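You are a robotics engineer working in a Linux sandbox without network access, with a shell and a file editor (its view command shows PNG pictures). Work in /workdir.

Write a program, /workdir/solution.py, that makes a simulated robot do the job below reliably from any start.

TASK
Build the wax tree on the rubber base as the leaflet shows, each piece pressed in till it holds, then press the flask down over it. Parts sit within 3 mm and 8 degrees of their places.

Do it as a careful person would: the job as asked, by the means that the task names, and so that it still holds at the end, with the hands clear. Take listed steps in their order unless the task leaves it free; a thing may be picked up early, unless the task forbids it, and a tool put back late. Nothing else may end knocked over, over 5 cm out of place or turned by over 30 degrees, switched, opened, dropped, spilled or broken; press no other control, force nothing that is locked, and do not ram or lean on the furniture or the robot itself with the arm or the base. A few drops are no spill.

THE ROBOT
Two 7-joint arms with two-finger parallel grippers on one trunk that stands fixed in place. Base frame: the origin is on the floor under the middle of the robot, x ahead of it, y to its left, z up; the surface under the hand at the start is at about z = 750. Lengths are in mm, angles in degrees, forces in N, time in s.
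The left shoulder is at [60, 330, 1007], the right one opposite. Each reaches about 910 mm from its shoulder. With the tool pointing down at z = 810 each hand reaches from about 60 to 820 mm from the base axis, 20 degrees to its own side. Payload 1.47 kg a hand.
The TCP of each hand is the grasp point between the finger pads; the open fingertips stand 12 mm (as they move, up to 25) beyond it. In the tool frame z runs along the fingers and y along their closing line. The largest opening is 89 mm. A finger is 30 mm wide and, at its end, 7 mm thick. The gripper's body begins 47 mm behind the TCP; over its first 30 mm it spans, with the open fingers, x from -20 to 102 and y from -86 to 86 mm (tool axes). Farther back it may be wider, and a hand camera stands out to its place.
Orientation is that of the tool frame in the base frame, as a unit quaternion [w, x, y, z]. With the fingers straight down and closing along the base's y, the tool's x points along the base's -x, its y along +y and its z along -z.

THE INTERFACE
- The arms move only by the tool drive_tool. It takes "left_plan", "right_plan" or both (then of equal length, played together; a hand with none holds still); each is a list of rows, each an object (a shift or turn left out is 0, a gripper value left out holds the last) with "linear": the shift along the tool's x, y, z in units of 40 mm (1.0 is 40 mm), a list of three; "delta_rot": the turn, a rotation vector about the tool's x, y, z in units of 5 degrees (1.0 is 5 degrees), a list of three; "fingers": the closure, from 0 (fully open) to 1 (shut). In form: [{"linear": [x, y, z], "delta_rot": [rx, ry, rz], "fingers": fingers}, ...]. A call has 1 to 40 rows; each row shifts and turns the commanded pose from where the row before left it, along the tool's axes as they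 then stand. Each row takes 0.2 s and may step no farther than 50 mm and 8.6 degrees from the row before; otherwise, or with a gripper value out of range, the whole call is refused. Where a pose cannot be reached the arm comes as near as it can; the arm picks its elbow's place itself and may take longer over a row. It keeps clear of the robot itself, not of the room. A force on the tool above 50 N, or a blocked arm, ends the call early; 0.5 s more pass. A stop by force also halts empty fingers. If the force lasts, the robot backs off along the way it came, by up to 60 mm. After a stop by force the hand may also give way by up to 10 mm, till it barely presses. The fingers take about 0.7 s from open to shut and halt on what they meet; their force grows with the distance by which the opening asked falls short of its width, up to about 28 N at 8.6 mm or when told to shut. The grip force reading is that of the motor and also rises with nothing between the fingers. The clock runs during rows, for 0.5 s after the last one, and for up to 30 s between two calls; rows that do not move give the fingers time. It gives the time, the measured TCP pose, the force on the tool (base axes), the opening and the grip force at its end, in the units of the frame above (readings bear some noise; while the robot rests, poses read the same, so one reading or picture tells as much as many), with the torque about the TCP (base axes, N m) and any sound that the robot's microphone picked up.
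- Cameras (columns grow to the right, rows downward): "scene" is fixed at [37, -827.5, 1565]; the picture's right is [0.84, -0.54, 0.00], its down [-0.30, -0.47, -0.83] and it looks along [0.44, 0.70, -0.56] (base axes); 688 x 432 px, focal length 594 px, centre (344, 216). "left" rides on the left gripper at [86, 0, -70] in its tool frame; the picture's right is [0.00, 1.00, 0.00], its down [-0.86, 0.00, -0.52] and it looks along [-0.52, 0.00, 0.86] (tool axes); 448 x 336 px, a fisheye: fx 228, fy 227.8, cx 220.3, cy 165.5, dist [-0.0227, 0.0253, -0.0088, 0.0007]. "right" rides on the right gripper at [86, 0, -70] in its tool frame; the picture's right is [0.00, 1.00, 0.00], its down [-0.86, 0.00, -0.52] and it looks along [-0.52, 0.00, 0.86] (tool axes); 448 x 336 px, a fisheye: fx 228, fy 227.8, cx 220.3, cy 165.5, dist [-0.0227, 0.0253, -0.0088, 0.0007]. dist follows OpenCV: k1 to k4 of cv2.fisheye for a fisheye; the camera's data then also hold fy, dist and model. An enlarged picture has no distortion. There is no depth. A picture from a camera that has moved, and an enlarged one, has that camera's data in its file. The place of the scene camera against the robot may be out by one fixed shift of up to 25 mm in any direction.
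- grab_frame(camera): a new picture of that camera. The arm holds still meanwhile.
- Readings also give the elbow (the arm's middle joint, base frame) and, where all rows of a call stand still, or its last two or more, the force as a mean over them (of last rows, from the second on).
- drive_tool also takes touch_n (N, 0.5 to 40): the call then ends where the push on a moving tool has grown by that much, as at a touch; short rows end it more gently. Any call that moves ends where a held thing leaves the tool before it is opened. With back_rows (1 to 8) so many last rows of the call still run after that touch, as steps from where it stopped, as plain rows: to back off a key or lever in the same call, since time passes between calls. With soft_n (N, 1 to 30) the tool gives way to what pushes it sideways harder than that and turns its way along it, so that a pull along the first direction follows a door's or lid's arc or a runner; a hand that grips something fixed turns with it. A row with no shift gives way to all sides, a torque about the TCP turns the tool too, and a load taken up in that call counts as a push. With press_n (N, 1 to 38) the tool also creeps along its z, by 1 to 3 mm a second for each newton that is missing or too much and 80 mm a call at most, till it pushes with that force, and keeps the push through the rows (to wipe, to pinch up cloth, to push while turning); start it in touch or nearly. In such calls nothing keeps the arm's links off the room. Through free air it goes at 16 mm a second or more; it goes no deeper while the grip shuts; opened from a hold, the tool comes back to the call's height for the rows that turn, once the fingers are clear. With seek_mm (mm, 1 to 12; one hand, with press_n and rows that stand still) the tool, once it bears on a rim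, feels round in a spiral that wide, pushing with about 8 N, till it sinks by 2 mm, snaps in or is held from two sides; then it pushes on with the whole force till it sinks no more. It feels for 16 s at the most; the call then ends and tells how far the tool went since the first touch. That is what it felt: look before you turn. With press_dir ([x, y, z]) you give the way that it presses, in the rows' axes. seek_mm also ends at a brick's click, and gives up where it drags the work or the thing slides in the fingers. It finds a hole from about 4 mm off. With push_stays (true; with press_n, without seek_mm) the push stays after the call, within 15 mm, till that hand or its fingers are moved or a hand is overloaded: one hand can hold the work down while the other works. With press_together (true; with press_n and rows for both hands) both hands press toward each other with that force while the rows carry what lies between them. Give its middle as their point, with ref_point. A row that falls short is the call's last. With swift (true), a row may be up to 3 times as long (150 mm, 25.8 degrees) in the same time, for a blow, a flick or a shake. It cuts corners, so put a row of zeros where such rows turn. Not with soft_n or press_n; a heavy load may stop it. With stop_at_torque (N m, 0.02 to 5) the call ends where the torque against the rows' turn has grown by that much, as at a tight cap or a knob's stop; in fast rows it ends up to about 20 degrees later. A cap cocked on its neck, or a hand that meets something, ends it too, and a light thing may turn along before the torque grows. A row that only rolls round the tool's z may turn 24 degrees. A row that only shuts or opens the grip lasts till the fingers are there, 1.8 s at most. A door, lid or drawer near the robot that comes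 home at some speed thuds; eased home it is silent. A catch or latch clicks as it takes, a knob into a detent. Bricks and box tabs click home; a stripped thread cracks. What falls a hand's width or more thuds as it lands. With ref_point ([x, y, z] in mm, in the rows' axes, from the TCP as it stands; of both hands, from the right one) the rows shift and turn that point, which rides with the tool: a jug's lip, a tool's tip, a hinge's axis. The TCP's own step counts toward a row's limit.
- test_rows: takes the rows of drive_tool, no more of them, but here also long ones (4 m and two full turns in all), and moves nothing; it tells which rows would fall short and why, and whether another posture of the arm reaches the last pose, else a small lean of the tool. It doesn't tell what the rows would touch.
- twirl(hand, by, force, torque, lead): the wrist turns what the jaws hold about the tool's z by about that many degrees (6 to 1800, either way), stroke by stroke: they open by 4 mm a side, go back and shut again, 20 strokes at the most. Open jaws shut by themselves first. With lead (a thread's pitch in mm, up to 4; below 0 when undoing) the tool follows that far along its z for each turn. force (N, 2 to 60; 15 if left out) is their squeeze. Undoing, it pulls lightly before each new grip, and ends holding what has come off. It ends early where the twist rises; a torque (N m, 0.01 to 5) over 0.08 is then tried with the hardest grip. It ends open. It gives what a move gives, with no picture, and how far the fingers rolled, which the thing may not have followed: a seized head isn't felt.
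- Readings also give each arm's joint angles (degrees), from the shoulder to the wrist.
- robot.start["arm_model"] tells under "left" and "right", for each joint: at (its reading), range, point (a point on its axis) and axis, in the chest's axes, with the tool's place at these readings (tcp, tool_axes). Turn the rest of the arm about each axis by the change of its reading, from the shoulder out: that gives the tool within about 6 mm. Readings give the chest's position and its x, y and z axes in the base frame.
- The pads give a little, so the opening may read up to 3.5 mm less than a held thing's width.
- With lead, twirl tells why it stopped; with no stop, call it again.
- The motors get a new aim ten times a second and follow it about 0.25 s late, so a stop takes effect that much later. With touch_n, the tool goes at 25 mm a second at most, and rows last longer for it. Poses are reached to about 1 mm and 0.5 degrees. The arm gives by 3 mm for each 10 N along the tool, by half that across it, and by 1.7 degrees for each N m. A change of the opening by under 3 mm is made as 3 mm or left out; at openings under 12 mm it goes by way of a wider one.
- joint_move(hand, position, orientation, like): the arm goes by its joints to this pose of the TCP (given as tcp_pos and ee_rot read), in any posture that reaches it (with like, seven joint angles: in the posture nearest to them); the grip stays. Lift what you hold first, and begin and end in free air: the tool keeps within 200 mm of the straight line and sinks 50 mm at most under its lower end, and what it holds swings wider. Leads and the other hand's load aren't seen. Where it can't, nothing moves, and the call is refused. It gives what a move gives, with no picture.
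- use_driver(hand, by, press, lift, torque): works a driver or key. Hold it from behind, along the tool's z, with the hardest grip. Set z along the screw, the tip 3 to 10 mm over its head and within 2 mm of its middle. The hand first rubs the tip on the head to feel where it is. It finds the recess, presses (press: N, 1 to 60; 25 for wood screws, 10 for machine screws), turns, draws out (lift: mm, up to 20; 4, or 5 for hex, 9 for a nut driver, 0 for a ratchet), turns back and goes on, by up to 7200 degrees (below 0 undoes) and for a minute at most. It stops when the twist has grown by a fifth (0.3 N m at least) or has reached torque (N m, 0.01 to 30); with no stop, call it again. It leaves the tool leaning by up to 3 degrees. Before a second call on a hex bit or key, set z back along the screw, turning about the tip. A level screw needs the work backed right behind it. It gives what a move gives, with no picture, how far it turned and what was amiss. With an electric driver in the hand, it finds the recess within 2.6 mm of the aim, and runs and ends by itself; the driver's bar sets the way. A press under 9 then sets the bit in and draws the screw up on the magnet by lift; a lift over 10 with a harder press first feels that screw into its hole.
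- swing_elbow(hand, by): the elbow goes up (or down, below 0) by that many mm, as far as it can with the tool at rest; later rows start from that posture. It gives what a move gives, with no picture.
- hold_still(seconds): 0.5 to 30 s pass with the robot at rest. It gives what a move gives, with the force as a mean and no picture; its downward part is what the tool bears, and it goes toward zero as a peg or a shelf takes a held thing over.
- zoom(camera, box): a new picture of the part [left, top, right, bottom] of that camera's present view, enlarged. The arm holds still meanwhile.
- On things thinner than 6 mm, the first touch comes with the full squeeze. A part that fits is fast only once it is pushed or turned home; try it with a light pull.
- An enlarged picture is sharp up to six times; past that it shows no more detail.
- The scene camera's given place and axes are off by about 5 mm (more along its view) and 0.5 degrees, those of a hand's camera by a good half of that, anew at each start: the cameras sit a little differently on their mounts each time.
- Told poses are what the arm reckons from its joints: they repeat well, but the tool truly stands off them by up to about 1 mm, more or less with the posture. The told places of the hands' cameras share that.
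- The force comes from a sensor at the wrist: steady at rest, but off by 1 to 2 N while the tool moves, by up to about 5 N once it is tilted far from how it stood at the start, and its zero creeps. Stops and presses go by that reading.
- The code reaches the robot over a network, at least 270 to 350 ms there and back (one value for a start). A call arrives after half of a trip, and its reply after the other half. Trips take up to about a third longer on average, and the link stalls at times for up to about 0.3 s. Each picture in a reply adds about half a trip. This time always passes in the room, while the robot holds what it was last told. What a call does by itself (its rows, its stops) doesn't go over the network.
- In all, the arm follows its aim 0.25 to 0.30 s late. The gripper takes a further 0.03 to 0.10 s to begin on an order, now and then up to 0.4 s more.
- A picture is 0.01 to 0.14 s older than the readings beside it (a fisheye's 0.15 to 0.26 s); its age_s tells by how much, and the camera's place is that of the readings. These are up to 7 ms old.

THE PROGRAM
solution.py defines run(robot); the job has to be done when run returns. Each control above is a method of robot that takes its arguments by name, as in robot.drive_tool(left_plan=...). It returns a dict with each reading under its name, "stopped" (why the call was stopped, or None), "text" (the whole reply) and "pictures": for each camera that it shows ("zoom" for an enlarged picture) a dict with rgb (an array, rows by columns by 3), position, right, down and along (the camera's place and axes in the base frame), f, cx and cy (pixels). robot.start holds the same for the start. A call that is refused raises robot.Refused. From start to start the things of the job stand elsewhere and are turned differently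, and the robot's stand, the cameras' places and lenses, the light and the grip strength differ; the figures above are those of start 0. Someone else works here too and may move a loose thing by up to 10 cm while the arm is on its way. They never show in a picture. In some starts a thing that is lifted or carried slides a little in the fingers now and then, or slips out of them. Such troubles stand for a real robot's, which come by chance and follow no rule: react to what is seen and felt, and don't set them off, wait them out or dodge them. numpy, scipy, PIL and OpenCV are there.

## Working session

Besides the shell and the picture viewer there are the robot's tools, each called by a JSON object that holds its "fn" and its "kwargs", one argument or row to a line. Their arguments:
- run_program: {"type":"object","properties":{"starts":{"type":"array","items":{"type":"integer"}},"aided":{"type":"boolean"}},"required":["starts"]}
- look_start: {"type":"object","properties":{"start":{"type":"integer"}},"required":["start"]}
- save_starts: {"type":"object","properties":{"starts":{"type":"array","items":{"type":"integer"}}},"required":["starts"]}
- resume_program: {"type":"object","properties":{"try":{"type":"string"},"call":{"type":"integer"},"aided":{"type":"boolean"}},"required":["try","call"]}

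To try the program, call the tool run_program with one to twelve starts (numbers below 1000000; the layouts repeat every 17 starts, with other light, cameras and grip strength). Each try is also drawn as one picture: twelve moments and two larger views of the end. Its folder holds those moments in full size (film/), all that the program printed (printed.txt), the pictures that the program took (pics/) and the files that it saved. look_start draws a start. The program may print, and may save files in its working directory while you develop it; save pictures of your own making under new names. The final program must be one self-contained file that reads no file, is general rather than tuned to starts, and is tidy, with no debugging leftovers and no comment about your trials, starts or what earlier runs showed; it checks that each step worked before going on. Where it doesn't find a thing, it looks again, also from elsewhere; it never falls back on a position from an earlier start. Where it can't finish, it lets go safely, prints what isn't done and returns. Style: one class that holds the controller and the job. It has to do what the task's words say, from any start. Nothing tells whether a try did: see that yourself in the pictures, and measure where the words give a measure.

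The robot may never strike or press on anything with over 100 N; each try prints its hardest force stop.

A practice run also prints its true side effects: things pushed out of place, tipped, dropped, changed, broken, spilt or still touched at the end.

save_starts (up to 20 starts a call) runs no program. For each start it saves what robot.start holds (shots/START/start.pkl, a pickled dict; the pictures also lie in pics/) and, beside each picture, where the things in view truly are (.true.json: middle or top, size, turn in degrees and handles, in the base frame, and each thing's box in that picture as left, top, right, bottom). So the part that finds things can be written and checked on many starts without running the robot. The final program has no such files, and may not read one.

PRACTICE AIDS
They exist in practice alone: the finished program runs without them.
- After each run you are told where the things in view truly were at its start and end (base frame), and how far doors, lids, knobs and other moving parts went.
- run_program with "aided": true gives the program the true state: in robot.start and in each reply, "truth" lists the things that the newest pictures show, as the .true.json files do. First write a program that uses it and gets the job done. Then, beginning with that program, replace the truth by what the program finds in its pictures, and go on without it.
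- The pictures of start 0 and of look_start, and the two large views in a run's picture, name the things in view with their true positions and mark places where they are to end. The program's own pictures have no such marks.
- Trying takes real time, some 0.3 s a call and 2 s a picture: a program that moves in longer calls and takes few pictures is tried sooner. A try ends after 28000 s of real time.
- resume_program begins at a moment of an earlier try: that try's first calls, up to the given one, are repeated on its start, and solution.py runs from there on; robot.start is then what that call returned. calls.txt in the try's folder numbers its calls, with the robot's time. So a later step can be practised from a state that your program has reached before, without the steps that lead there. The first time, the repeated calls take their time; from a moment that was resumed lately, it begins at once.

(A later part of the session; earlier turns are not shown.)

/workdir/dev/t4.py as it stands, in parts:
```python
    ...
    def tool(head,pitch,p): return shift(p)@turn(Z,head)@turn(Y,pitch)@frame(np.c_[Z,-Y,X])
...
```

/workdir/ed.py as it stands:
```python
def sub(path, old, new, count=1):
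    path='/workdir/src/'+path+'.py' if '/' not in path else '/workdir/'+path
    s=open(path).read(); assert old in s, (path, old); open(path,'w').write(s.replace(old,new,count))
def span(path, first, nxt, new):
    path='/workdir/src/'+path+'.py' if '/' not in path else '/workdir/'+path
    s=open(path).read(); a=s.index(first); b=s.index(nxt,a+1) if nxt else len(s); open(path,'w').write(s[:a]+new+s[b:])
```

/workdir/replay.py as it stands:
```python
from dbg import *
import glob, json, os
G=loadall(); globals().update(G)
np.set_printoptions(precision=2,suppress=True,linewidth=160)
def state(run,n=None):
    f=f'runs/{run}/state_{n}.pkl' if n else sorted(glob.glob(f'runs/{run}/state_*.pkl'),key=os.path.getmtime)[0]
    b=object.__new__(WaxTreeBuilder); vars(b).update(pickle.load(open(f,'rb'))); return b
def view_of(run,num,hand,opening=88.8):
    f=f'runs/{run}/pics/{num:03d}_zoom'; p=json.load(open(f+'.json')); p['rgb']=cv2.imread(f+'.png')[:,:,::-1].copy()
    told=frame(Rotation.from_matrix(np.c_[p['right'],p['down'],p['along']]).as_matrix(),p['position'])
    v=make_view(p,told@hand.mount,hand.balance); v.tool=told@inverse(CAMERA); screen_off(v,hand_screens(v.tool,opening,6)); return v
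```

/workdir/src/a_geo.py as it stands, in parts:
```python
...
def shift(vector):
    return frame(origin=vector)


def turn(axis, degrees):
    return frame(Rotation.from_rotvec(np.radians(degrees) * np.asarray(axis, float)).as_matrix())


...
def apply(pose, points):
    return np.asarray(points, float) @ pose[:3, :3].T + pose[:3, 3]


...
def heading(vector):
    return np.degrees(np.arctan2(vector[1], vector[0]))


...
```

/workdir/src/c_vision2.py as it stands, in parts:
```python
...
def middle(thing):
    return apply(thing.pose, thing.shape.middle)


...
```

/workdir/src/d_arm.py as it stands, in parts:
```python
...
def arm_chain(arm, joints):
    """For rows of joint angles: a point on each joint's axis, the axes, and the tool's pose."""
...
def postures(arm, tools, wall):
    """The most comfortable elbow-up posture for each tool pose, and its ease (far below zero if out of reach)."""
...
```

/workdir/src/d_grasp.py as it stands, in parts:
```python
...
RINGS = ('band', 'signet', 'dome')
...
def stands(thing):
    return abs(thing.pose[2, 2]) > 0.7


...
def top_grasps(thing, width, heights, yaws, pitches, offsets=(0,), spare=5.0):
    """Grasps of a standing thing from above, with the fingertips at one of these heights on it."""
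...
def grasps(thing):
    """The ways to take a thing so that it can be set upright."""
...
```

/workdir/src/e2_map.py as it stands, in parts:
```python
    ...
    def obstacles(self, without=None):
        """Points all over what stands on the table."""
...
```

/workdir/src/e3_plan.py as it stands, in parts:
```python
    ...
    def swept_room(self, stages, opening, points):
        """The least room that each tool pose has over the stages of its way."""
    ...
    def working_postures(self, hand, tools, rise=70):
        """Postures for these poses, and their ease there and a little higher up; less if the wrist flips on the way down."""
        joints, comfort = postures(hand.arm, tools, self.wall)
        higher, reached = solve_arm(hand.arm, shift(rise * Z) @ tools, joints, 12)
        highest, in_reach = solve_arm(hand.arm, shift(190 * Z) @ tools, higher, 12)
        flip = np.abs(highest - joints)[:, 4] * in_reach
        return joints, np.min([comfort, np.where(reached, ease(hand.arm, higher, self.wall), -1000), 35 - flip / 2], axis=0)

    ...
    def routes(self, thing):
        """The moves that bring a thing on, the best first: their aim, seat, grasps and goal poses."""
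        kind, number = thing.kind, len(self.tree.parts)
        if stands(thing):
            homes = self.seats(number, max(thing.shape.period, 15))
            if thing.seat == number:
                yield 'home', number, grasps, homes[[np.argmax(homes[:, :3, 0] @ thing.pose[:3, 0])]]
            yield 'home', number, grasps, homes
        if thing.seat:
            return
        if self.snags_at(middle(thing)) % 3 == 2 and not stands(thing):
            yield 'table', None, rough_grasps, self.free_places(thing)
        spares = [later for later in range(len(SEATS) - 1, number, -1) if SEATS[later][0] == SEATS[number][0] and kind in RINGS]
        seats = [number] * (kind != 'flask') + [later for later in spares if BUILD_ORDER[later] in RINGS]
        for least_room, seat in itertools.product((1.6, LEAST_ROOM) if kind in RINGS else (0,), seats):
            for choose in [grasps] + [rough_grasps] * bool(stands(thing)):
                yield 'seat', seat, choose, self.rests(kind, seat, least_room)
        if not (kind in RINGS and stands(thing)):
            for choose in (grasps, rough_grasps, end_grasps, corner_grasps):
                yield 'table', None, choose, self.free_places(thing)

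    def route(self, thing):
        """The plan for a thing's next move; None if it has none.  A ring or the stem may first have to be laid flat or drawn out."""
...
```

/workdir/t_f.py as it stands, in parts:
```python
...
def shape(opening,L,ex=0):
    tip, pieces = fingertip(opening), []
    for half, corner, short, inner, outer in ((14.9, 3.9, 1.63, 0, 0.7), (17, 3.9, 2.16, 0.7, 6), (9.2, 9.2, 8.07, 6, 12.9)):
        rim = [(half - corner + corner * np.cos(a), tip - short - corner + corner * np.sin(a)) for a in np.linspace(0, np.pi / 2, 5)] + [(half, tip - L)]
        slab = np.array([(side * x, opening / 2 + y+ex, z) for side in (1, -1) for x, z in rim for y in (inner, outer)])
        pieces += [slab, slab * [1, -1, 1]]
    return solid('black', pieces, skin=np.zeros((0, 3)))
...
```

View /workdir/v/m.jpg

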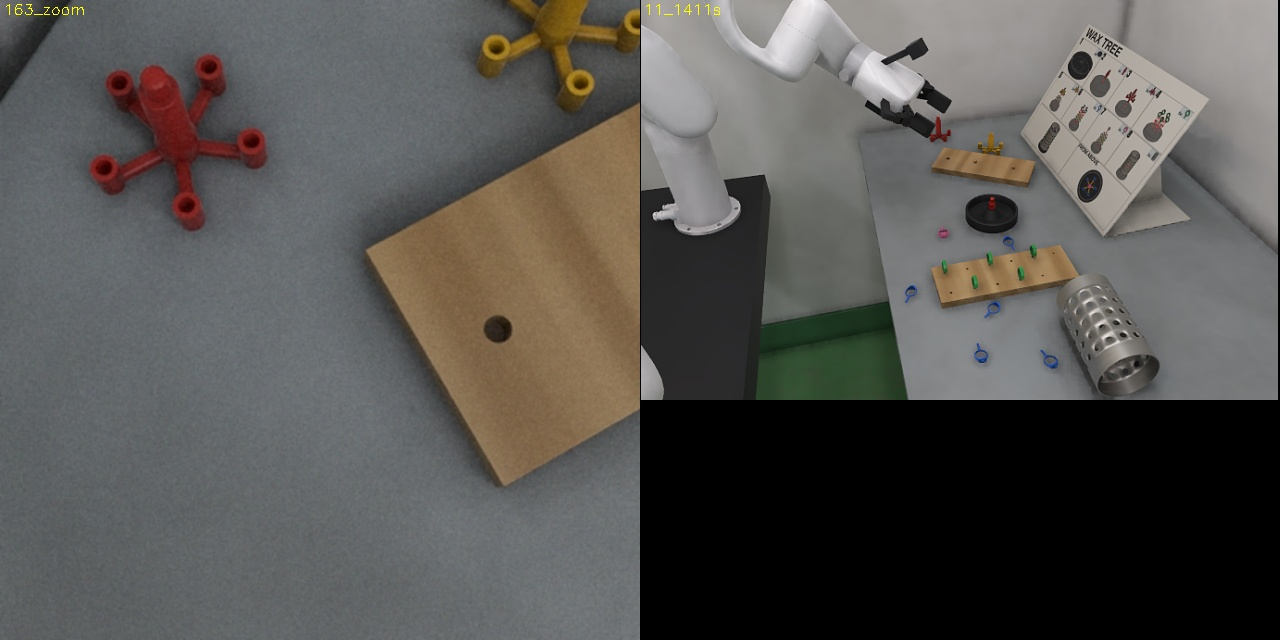

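```bash
cd /workdir && sed -n 1,93p src/d_arm.py; grep -n 'def find_wall' -A22 src/c_vision2.py; cat > t_wall.py <<'E'
from replay import *
b=state('065_start103',168)
t=[x for x in b.things if x.kind=='red tier'][0]
print(middle(t), b.wall)
ways=grasps(t); tools=np.array([w.tool for w in ways])
others, own = b.obstacles(without=t), apply(t.pose, t.shape.skin)
stages = [shift(rise * Z) @ tools @ shift(-back * Z) for back, rise in ((0, 0), (15, 0), (35, 0), (45, 40))]
room=b.swept_room(stages,ways[0].opening,np.vstack([others,own]))
h=b.hands[0]
j,c=b.working_postures(h,tools); j0,c0=postures(h.arm,tools,b.wall)
for i in range(len(tools)):
    if room[i]>-25 and i%6<3: print(i,'x',heading(tools[i][:3,0]).round(),'z',tools[i][:3,2],'room %.0f'%room[i],'ease %.0f %.0f'%(c[i],c0[i]),np.int32(j[i]), np.int32(arm_chain(h.arm,j[i][None])[0][0,[3,5],1]))
E
python3 t_wall.py
```

```text
# ---------------------------------------------------------------- gripper and arm

FULL_OPENING = 88.8
# The fingers go to smaller openings than this by way of a wider one.
LEAST_OPENING = 12.5
# Shut fingers that are farther apart than this have something between them.
EMPTY = 1.8
FINGER_HALF_WIDTH = 16.0
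FINGER_THICKNESS = 6.5
# So far behind its tip a ridge begins on a finger's back.
RIDGE = 6.5
ELBOW_ROOM = 135.0
CAMERA = frame(np.c_[Y, unit([-0.8558, 0, -0.5174]), unit([-0.5174, 0, 0.8558])], (86.2, 0, -70))
HAND_BALLS = np.array([(0, 0, -260, 65), (0, 0, -190, 65), (0, 0, -120, 65), (88, 0, -85, 42),
                       (0, 45, -45, 40), (0, -45, -45, 40), (0, 40, 0, 25), (0, -40, 0, 25)])


def fingertip(opening):
    """How far the fingertips stand beyond the TCP; they swing on 55 mm links."""
    return np.sqrt(55 ** 2 - (opening / 2 - 8.93) ** 2) - 30.04


def finger_shape(opening):
    """The two fingers' ends as a hand camera sees them."""
    tip, pieces = fingertip(opening), []
    for half, corner, short, inner, outer in ((15, 4, 0.7, 0.25, 1), (17.2, 4, 1.2, 1, 6.4), (9.4, 9.4, 7.2, 6.4, 13.4)):
        rim = [(half - corner + corner * np.cos(a), tip - short - corner + corner * np.sin(a))
               for a in np.linspace(0, np.pi / 2, 5)] + [(half, tip - 36)]
        slab = np.array([(side * x, opening / 2 + y, z) for side in (1, -1) for x, z in rim for y in (inner, outer)])
        pieces += [slab, slab * [1, -1, 1]]
    return solid('black', pieces, skin=np.zeros((0, 3)))


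def gripper_boxes(opening):
    """Boxes (low, high) round the +y half of the hand, the finger first; the bulky ones have room to spare."""
    tip, gap = fingertip(opening), opening / 2
    return np.array([
        [(-FINGER_HALF_WIDTH, gap, tip - 48), (FINGER_HALF_WIDTH, gap + FINGER_THICKNESS, tip)],
        [(-6, gap, tip - 48), (6, gap + 13.4, tip - RIDGE)],
        [(-9.5, gap, tip - 48), (9.5, gap + 13.4, tip - 10)],
        [(-20, gap, -55), (20, gap + 24, tip - 34)],
        [(-14, 0, -85), (14, gap + 52, -18)],
        [(-28, 0, -100), (30, 56, -42)],
        [(-66, 0, -135), (0, 26, -66)],
        [(-46, 0, -160), (46, 54, -80)],
        [(62, 0, -112), (116, 26, -52)],
        [(0, 0, -160), (95, 14, -90)],
        [(-58, 0, -305), (58, 58, -145)]], float)


def hand_screens(tool, opening, count=None):
    """The first so many of the hand's boxes, from the fingers back, as screens that hide what lies behind them."""
    boxes = gripper_boxes(opening)[:count]
    boxes[4, 0, 1], boxes[5, 1] = opening / 2, (20, 90, -47)
    boxes += np.array([[-0.7], [0.7]])
    return [(tool, np.minimum(*box * side), np.maximum(*box * side)) for box in boxes for side in ([1, 1, 1], [1, -1, 1])]


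def clearance(tools, opening, points, most=15.0):
    """For each tool pose the least distance from the hand to the points; below zero where they meet."""
    boxes = gripper_boxes(opening)
    middles, halves = np.float32(boxes.mean(axis=1)), np.float32(boxes[:, 1] - boxes[:, 0]) / 2
    points = np.float32(points)
    least = np.full(len(tools), most)
    for index, tool in enumerate(np.float32(tools)):
        local = (points - tool[:3, 3]) @ tool[:3, :3]
        local[:, 1] = np.abs(local[:, 1])
        near = (local[:, 2] < 25 + most) & (local[:, 1] < opening / 2 + 60 + most) & (np.abs(local[:, 0] - 25) < 91 + most)
        if near.any():
            beyond = np.abs(local[near, None] - middles) - halves
            distance = np.linalg.norm(np.maximum(beyond, 0), axis=2) + np.minimum(beyond.max(axis=2), 0)
            least[index] = min(most, distance.min())
    return least


def hand_corners(tools, opening, first=0):
    """The corners of the hand's boxes, from the given box on, for each tool pose."""
    corners = np.vstack([box_corners((low[0], -high[1], low[2]), high) for low, high in gripper_boxes(opening)[first:]])
    return corners @ tools[:, :3, :3].transpose(0, 2, 1) + tools[:, None, :3, 3]


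def grip_pose(spot, closing, pointing, opening, depth, across=0.0):
    """The tool pose that has the spot between the pads: so deep behind the tips, so far off their middle."""
    pointing = unit(pointing - closing * (pointing @ closing))
    side = np.cross(closing, pointing)
    return frame(np.c_[side, closing, pointing], spot - across * side - (fingertip(opening) - depth) * pointing)


def gaze_pose(eye, azimuth, elevation):
    """The tool pose that puts the hand's camera at a place, upright and looking down by the elevation."""
    return shift(eye) @ turn(Z, azimuth) @ turn(Y, elevation) @ frame(np.c_[-Y, -Z, X]) @ inverse(CAMERA)


223:def find_wall(views):
224-    """The y of the table's left edge, where the wall stands, or of as much of the table as shows."""
225-    sides = np.arange(440, 640, 2.0)
226-    spots = np.dstack(np.broadcast_arrays(np.arange(500, 880, 5.0), sides[:, None], TABLE))
227-    steps = np.percentile(brightness_steps(views, spots, Y), 25, axis=1)
228-    return sides[steps.argmax()] - 4 if steps.max() > 0.08 else sides[-1]
229-
230-
231-MAP_CELL = 3.0
232-MAP = np.dstack(np.broadcast_arrays(np.arange(200, 950, MAP_CELL)[:, None], np.arange(-450, 680, MAP_CELL), TABLE + BOARD_HEIGHT))
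233-
234-
235-def find_base(view):
236-    """The base, where a black disc of its size shows best on the table."""
237-    pixels = project(view, MAP)[0]
238-    shown = in_picture(view, pixels) * sample(np.float32(view.free), pixels)
239-    black = shown * sample(likeness(view, 'black'), pixels)
240-    radius = MAP_CELL * np.hypot(*np.mgrid[-24:25, -24:25])
241-    inside, around = (np.float32(zone / zone.sum()) for zone in (radius < 50, (radius > 58) & (radius < 72)))
242-    disc = cv2.filter2D(black, -1, inside) - cv2.filter2D(black + 0.7 * (1 - shown), -1, around)
243-    base = thing_at('base', shift(MAP.reshape(-1, 3)[disc.argmax()] - BOARD_HEIGHT * Z), (5, 5, 0.3, 0.1, 0.1, 0))
244-    fit([base], [view], (8, 5, 3, 2, 1.2))
245-    base.score = disc.max() * base.match
[582.39 516.2  778.21] 586.0
0 x -175.0 z [ 0.01 -0.   -1.  ] room -10 ease 5 10 [ 18  37 -43 106  34  49 142] [297 466]
1 x -175.0 z [-0.25 -0.03 -0.97] room -16 ease 2 5 [ 13  48 -43  86  28  72 149] [307 478]
2 x -175.0 z [-0.49 -0.05 -0.87] room -22 ease -1 -1 [  4  64 -43  57  27  97 153] [344 489]
6 x -163.0 z [ 0.01 -0.   -1.  ] room -19 ease -7 -2 [ 18  37 -43 106  34  49 154] [297 466]
30 x -115.0 z [ 0.01 -0.   -1.  ] room -24 ease 0 0 [ -18   28   -1  108    1   43 -135] [389 490]
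36 x -103.0 z [ 0.01 -0.   -1.  ] room -16 ease 7 10 [  14   35  -39  106   29   48 -142] [309 468]
42 x -91.0 z [ 0.01 -0.   -1.  ] room -12 ease 8 11 [  18   37  -43  106   34   49 -133] [297 466]
48 x -79.0 z [ 0.01 -0.   -1.  ] room -16 ease 8 11 [  18   37  -43  106   34   49 -121] [297 466]
54 x -67.0 z [ 0.01 -0.   -1.  ] room -23 ease 8 11 [  18   37  -43  106   34   49 -109] [297 466]
78 x -19.0 z [ 0.01 -0.   -1.  ] room -20 ease 8 11 [ 18  37 -43 106  34  49 -61] [297 466]
84 x -7.0 z [ 0.01 -0.   -1.  ] room -11 ease 8 11 [ 18  37 -43 106  34  49 -49] [297 466]
85 x -7.0 z [ 0.26 -0.04 -0.96] room -21 ease 9 14 [ 20  31 -43 118  53  34 -67] [297 459]
90 x 5.0 z [ 0.01 -0.   -1.  ] room -10 ease 8 11 [ 18  37 -43 106  34  49 -37] [297 466]
91 x 5.0 z [ 0.26  0.02 -0.96] room -9 ease 15 20 [ 22  31 -43 120  51  30 -53] [292 446]
92 x 5.0 z [ 0.5   0.04 -0.86] room -8 ease -4 16 [ 24  29 -42 125  91  21 -89] [288 429]
96 x 17.0 z [ 0.01 -0.   -1.  ] room -19 ease 8 11 [ 18  37 -43 106  34  49 -25] [297 466]
97 x 17.0 z [ 0.25  0.07 -0.96] room -7 ease 15 22 [ 24  31 -43 121  48  27 -37] [287 436]
98 x 17.0 z [ 0.48  0.14 -0.86] room -4 ease -13 9 [ 28  30 -42 125  92  14 -75] [273 403]
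103 x 29.0 z [ 0.23  0.12 -0.97] room -14 ease 15 21 [ 25  31 -43 121  42  25 -19] [283 428]
104 x 29.0 z [ 0.44  0.24 -0.86] room 0 ease -19 2 [ 31  32 -42 125  85   8 -55] [259 379]
110 x 41.0 z [ 0.38  0.32 -0.87] room -8 ease 1 1 [-18  21  -5 127 -71   7  88] [383 486]
116 x 53.0 z [ 0.31  0.4  -0.87] room -13 ease 13 13 [-18  21   0 125 -67  17  96] [381 462]
122 x 65.0 z [ 0.22  0.45 -0.87] room -16 ease 21 21 [-15  22   0 122 -60  25 102] [373 441]
128 x 77.0 z [ 0.12  0.48 -0.87] room -15 ease 24 24 [-12  24   0 118 -53  33 108] [367 424]
134 x 89.0 z [ 0.01  0.5  -0.87] room -11 ease 24 24 [-10  27   0 113 -46  42 114] [363 413]
140 x 101.0 z [-0.09  0.49 -0.87] room -14 ease 24 24 [ -9  30   0 107 -40  50 120] [361 407]
146 x 113.0 z [-0.19  0.46 -0.87] room -16 ease 24 24 [ -7  34  -1 100 -33  57 125] [359 406]
152 x 125.0 z [-0.28  0.41 -0.87] room -14 ease 24 24 [ 23  46 -40  94   1  60 113] [267 389]
158 x 137.0 z [-0.36  0.34 -0.87] room -9 ease 24 24 [ 19  50 -40  85   6  69 120] [276 401]
163 x 149.0 z [-0.22  0.13 -0.97] room -16 ease 21 22 [ 19  45 -44  94  21  62 119] [286 443]
164 x 149.0 z [-0.42  0.25 -0.87] room -1 ease 24 24 [ 15  54 -40  77  10  77 128] [291 418]
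168 x 161.0 z [ 0.01 -0.   -1.  ] room -20 ease 8 11 [ 18  37 -43 106  34  49 118] [297 466]
169 x 161.0 z [-0.24  0.08 -0.97] room -7 ease 16 17 [ 17  47 -44  90  23  66 129] [292 454]
170 x 161.0 z [-0.47  0.16 -0.87] room -3 ease 19 19 [ 13  59 -44  69  18  85 134] [302 437]
174 x 173.0 z [ 0.01 -0.   -1.  ] room -11 ease 8 11 [ 18  37 -43 106  34  49 130] [297 466]
175 x 173.0 z [-0.25  0.03 -0.97] room -9 ease 10 11 [ 15  48 -43  88  26  69 139] [300 466]
176 x 173.0 z [-0.49  0.06 -0.87] room -7 ease 10 10 [  8  62 -43  62  22  92 143] [323 462]
```

```bash
cd /workdir && cat bench.py | head -50; cat > /tmp/e.py <<'E'
from ed import *
sub('d_grasp','''    if stands(thing):
        return top_grasps(thing, 20, (20,), (0, 180), (0, 15, 30, 45), (0, -6, 6)) if thing.kind in RINGS else []
''','''    if stands(thing) and thing.kind in RINGS:
        return top_grasps(thing, 20, (20,), (0, 180), (0, 15, 30, 45), (0, -6, 6))
    if stands(thing):
        return top_grasps(thing, 12.7, (22,) if thing.kind == 'stem' else (27,), range(0, 360, 10), (-12, -24, 40, 50), spare=10)
''')
E
PYTHONPATH=.:$PYTHONPATH python3 /tmp/e.py; cat > t_wall.py <<'E'
from replay import *
import time
b=state('065_start103',168)
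t=[x for x in b.things if x.kind=='red tier'][0]; p0=t.pose
for dy in (0,15,30):
  for yaw in (0,24,48):
    t.pose=shift(dy*Y)@p0@turn(Z,yaw); b.snags=[]; t0=time.time(); r=b.route(t)
    print(dy,yaw,r and (r.aim,r.choose.__name__,r.grasp.tool[:3,2],r.grasp.tool[:3,0],np.int32(r.taking)),'%.0f'%(time.time()-t0))
E
python3 t_wall.py
```

```text
from dbg import *
import time
G=loadall(); globals().update(G)
MAPS=pickle.load(open('maps.pkl','rb'))
def builder(n):
    b=WaxTreeBuilder(Record(start=pickle.load(open(f'shots/{n}/start.pkl','rb')))); m=MAPS[n]
    b.things=[thing_at(k,P,1) for k,P in m['things']]; b.wood=m['wood'].copy(); b.leaflet=m['leaflet']; b.wall=m['wall']
    base=[t for t in b.things if t.kind=='base'][0]; b.things=[t for t in b.things if t is not base]
    b.tree=body([(SHAPES['base'],np.eye(4))],base.pose,1)
    if b.leaflet is not None: b.front=apply(b.leaflet,[(0,-210,0),(0,210,0)])[:,0].min()-50
    return b
0 0 ('seat', 'rough_grasps', array([ 0.02,  0.2 , -0.98]), array([-0.09, -0.98, -0.2 ]), array([  20,   32,  -39,  113,   14,   37, -119], dtype=int32)) 1
0 24 ('seat', 'rough_grasps', array([ 0.01,  0.2 , -0.98]), array([-0.02, -0.98, -0.2 ]), array([  20,   33,  -39,  112,   14,   38, -115], dtype=int32)) 1
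0 48 ('seat', 'rough_grasps', array([ 0.03,  0.2 , -0.98]), array([-0.12, -0.97, -0.2 ]), array([  20,   32,  -39,  113,   15,   36, -122], dtype=int32)) 1
15 0 ('seat', 'rough_grasps', array([ 0.18,  0.36, -0.91]), array([-0.38, -0.83, -0.41]), array([-12,  22,  -5, 121, -39,  23, -97], dtype=int32)) 1
15 24 ('seat', 'rough_grasps', array([ 0.15,  0.38, -0.91]), array([-0.33, -0.85, -0.41]), array([-12,  23,  -5, 120, -39,  26, -93], dtype=int32)) 1
15 48 ('seat', 'rough_grasps', array([ 0.12,  0.39, -0.91]), array([-0.27, -0.87, -0.4 ]), array([-11,  23,  -5, 119, -38,  28, -89], dtype=int32)) 1
30 0 ('seat', 'rough_grasps', array([-0.06,  0.76, -0.65]), array([-0.06,  0.64,  0.76]), array([ 44,  55, -57, 111,  -9,  36, 103], dtype=int32)) 1
30 24 ('seat', 'rough_grasps', array([ 0.02,  0.76, -0.65]), array([0.01, 0.65, 0.76]), array([ 46,  54, -59, 116, -10,  28, 100], dtype=int32)) 1
30 48 ('seat', 'rough_grasps', array([-0.04,  0.76, -0.65]), array([-0.04,  0.64,  0.76]), array([ 45,  55, -58, 113,  -9,  34, 102], dtype=int32)) 1
```

```bash
cd /workdir && ls && awk 'length>140' src/*.py | wc -l && wc -l src/*.py && cat t_wall.py && cat t_rand.py && cat bench.py
```

```text
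bad.sh
bak
bench.py
crop.py
dbg.py
defl.py
dev
e1.py
ed.py
findpic.py
fingerfit.py
lay.py
leaf.pkl
lg.sh
log.txt
log2.txt
m3.pkl
maps.pkl
mk.sh
mkmaps.py
mont.py
old_solution_018.py
pic.py
pics
plan_out.txt
plan_out2.txt
plan_out3.txt
plan_out4.txt
pushes.py
pushes2.py
rec.pkl
replay.py
res.sh
runs
sh.sh
shapefit.py
shapefit2.py
shapelib.py
shots
solution.py
src
st.py
start0
t.py
t_board.py
t_cal.py
t_edge.py
t_f.py
t_first.py
t_fl.py
t_fl2.py
t_flask.py
t_leaf.py
t_lean.py
t_lean2.py
t_lean3.py
t_lean4.py
t_lie.py
t_map.py
t_mount.py
t_pair.py
t_pair2.py
t_plan.py
t_rand.py
t_rec.py
t_rec2.py
t_rim.py
t_room.py
t_stand.py
t_stem.py
t_stuck.py
t_swing.py
t_tilt.py
t_tip.py
t_wall.py
t_watch.py
t_zoom.py
v
xlib.py
zp.py
0
    81 src/a_geo.py
    95 src/b_shapes.py
   210 src/c_vision.py
   265 src/c_vision2.py
   182 src/d_arm.py
   159 src/d_grasp.py
   189 src/e1_control.py
   183 src/e2_map.py
   247 src/e3_plan.py
   329 src/e4_handle.py
   148 src/e5_job.py
  2088 total
from replay import *
import time
b=state('065_start103',168)
t=[x for x in b.things if x.kind=='red tier'][0]; p0=t.pose
for dy in (0,15,30):
  for yaw in (0,24,48):
    t.pose=shift(dy*Y)@p0@turn(Z,yaw); b.snags=[]; t0=time.time(); r=b.route(t)
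    print(dy,yaw,r and (r.aim,r.choose.__name__,r.grasp.tool[:3,2],r.grasp.tool[:3,0],np.int32(r.taking)),'%.0f'%(time.time()-t0))
from bench import *
from multiprocessing import Pool
import sys
def one(n):
    b=builder(n); t0=time.time(); hd=b.best_heading(); b.tree.pose=b.tree.pose@turn(Z,hd); out=['S%d'%n]
    rng=np.random.default_rng(n)
    for number,kind in enumerate(BUILD_ORDER[1:-1],1):
        t=[t for t in b.things if t.kind==kind][0]
        for rep in range({1:3,8:1,12:2}.get(number,0)):
            while True:
                spot=np.array([rng.uniform(b.near_edge(),min(740,b.front)),rng.uniform(-260,-60) if rep<2 else rng.uniform(-60,min(450,b.wall-120)),TABLE])
                if b.gaps(spot,b.obstacles(without=t))>(30 if number!=8 else 50): break
            t.pose=laid(kind,spot,rng.uniform(0,360),90) if number!=8 else shift(spot)@turn(Z,rng.uniform(0,360)); t.seat=None; b.snags=[]
            s='%s%s:'%(kind[:2],np.int32(spot[:2]))
            for k in range(8):
                p=b.route(t)
                if p is None: s+='x'; b.snags.append(middle(t)); continue
                if p.aim=='drag': s+='D'+p.hand.name[0].upper(); t.pose=shift(p.way)@t.pose; continue
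                s+=p.aim[0]+p.hand.name[0].upper()
                if p.aim!='table': break
                t.pose=p.goal
            else: s+='LOOP'
            out.append(s)
        b.things=[u for u in b.things if u is not t]
        b.tree.parts.append((SHAPES[kind],b.seat(len(b.tree.parts))))
    return ' '.join(out)+' %.0fs'%(time.time()-t0)
if __name__=='__main__':
    with Pool(2) as P:
        for r in P.imap(one,[int(a) for a in sys.argv[1:]] or range(17)): print(r,flush=True)
from dbg import *
import time
G=loadall(); globals().update(G)
MAPS=pickle.load(open('maps.pkl','rb'))
def builder(n):
    b=WaxTreeBuilder(Record(start=pickle.load(open(f'shots/{n}/start.pkl','rb')))); m=MAPS[n]
    b.things=[thing_at(k,P,1) for k,P in m['things']]; b.wood=m['wood'].copy(); b.leaflet=m['leaflet']; b.wall=m['wall']
    base=[t for t in b.things if t.kind=='base'][0]; b.things=[t for t in b.things if t is not base]
    b.tree=body([(SHAPES['base'],np.eye(4))],base.pose,1)
    if b.leaflet is not None: b.front=apply(b.leaflet,[(0,-210,0),(0,210,0)])[:,0].min()-50
    return b
```

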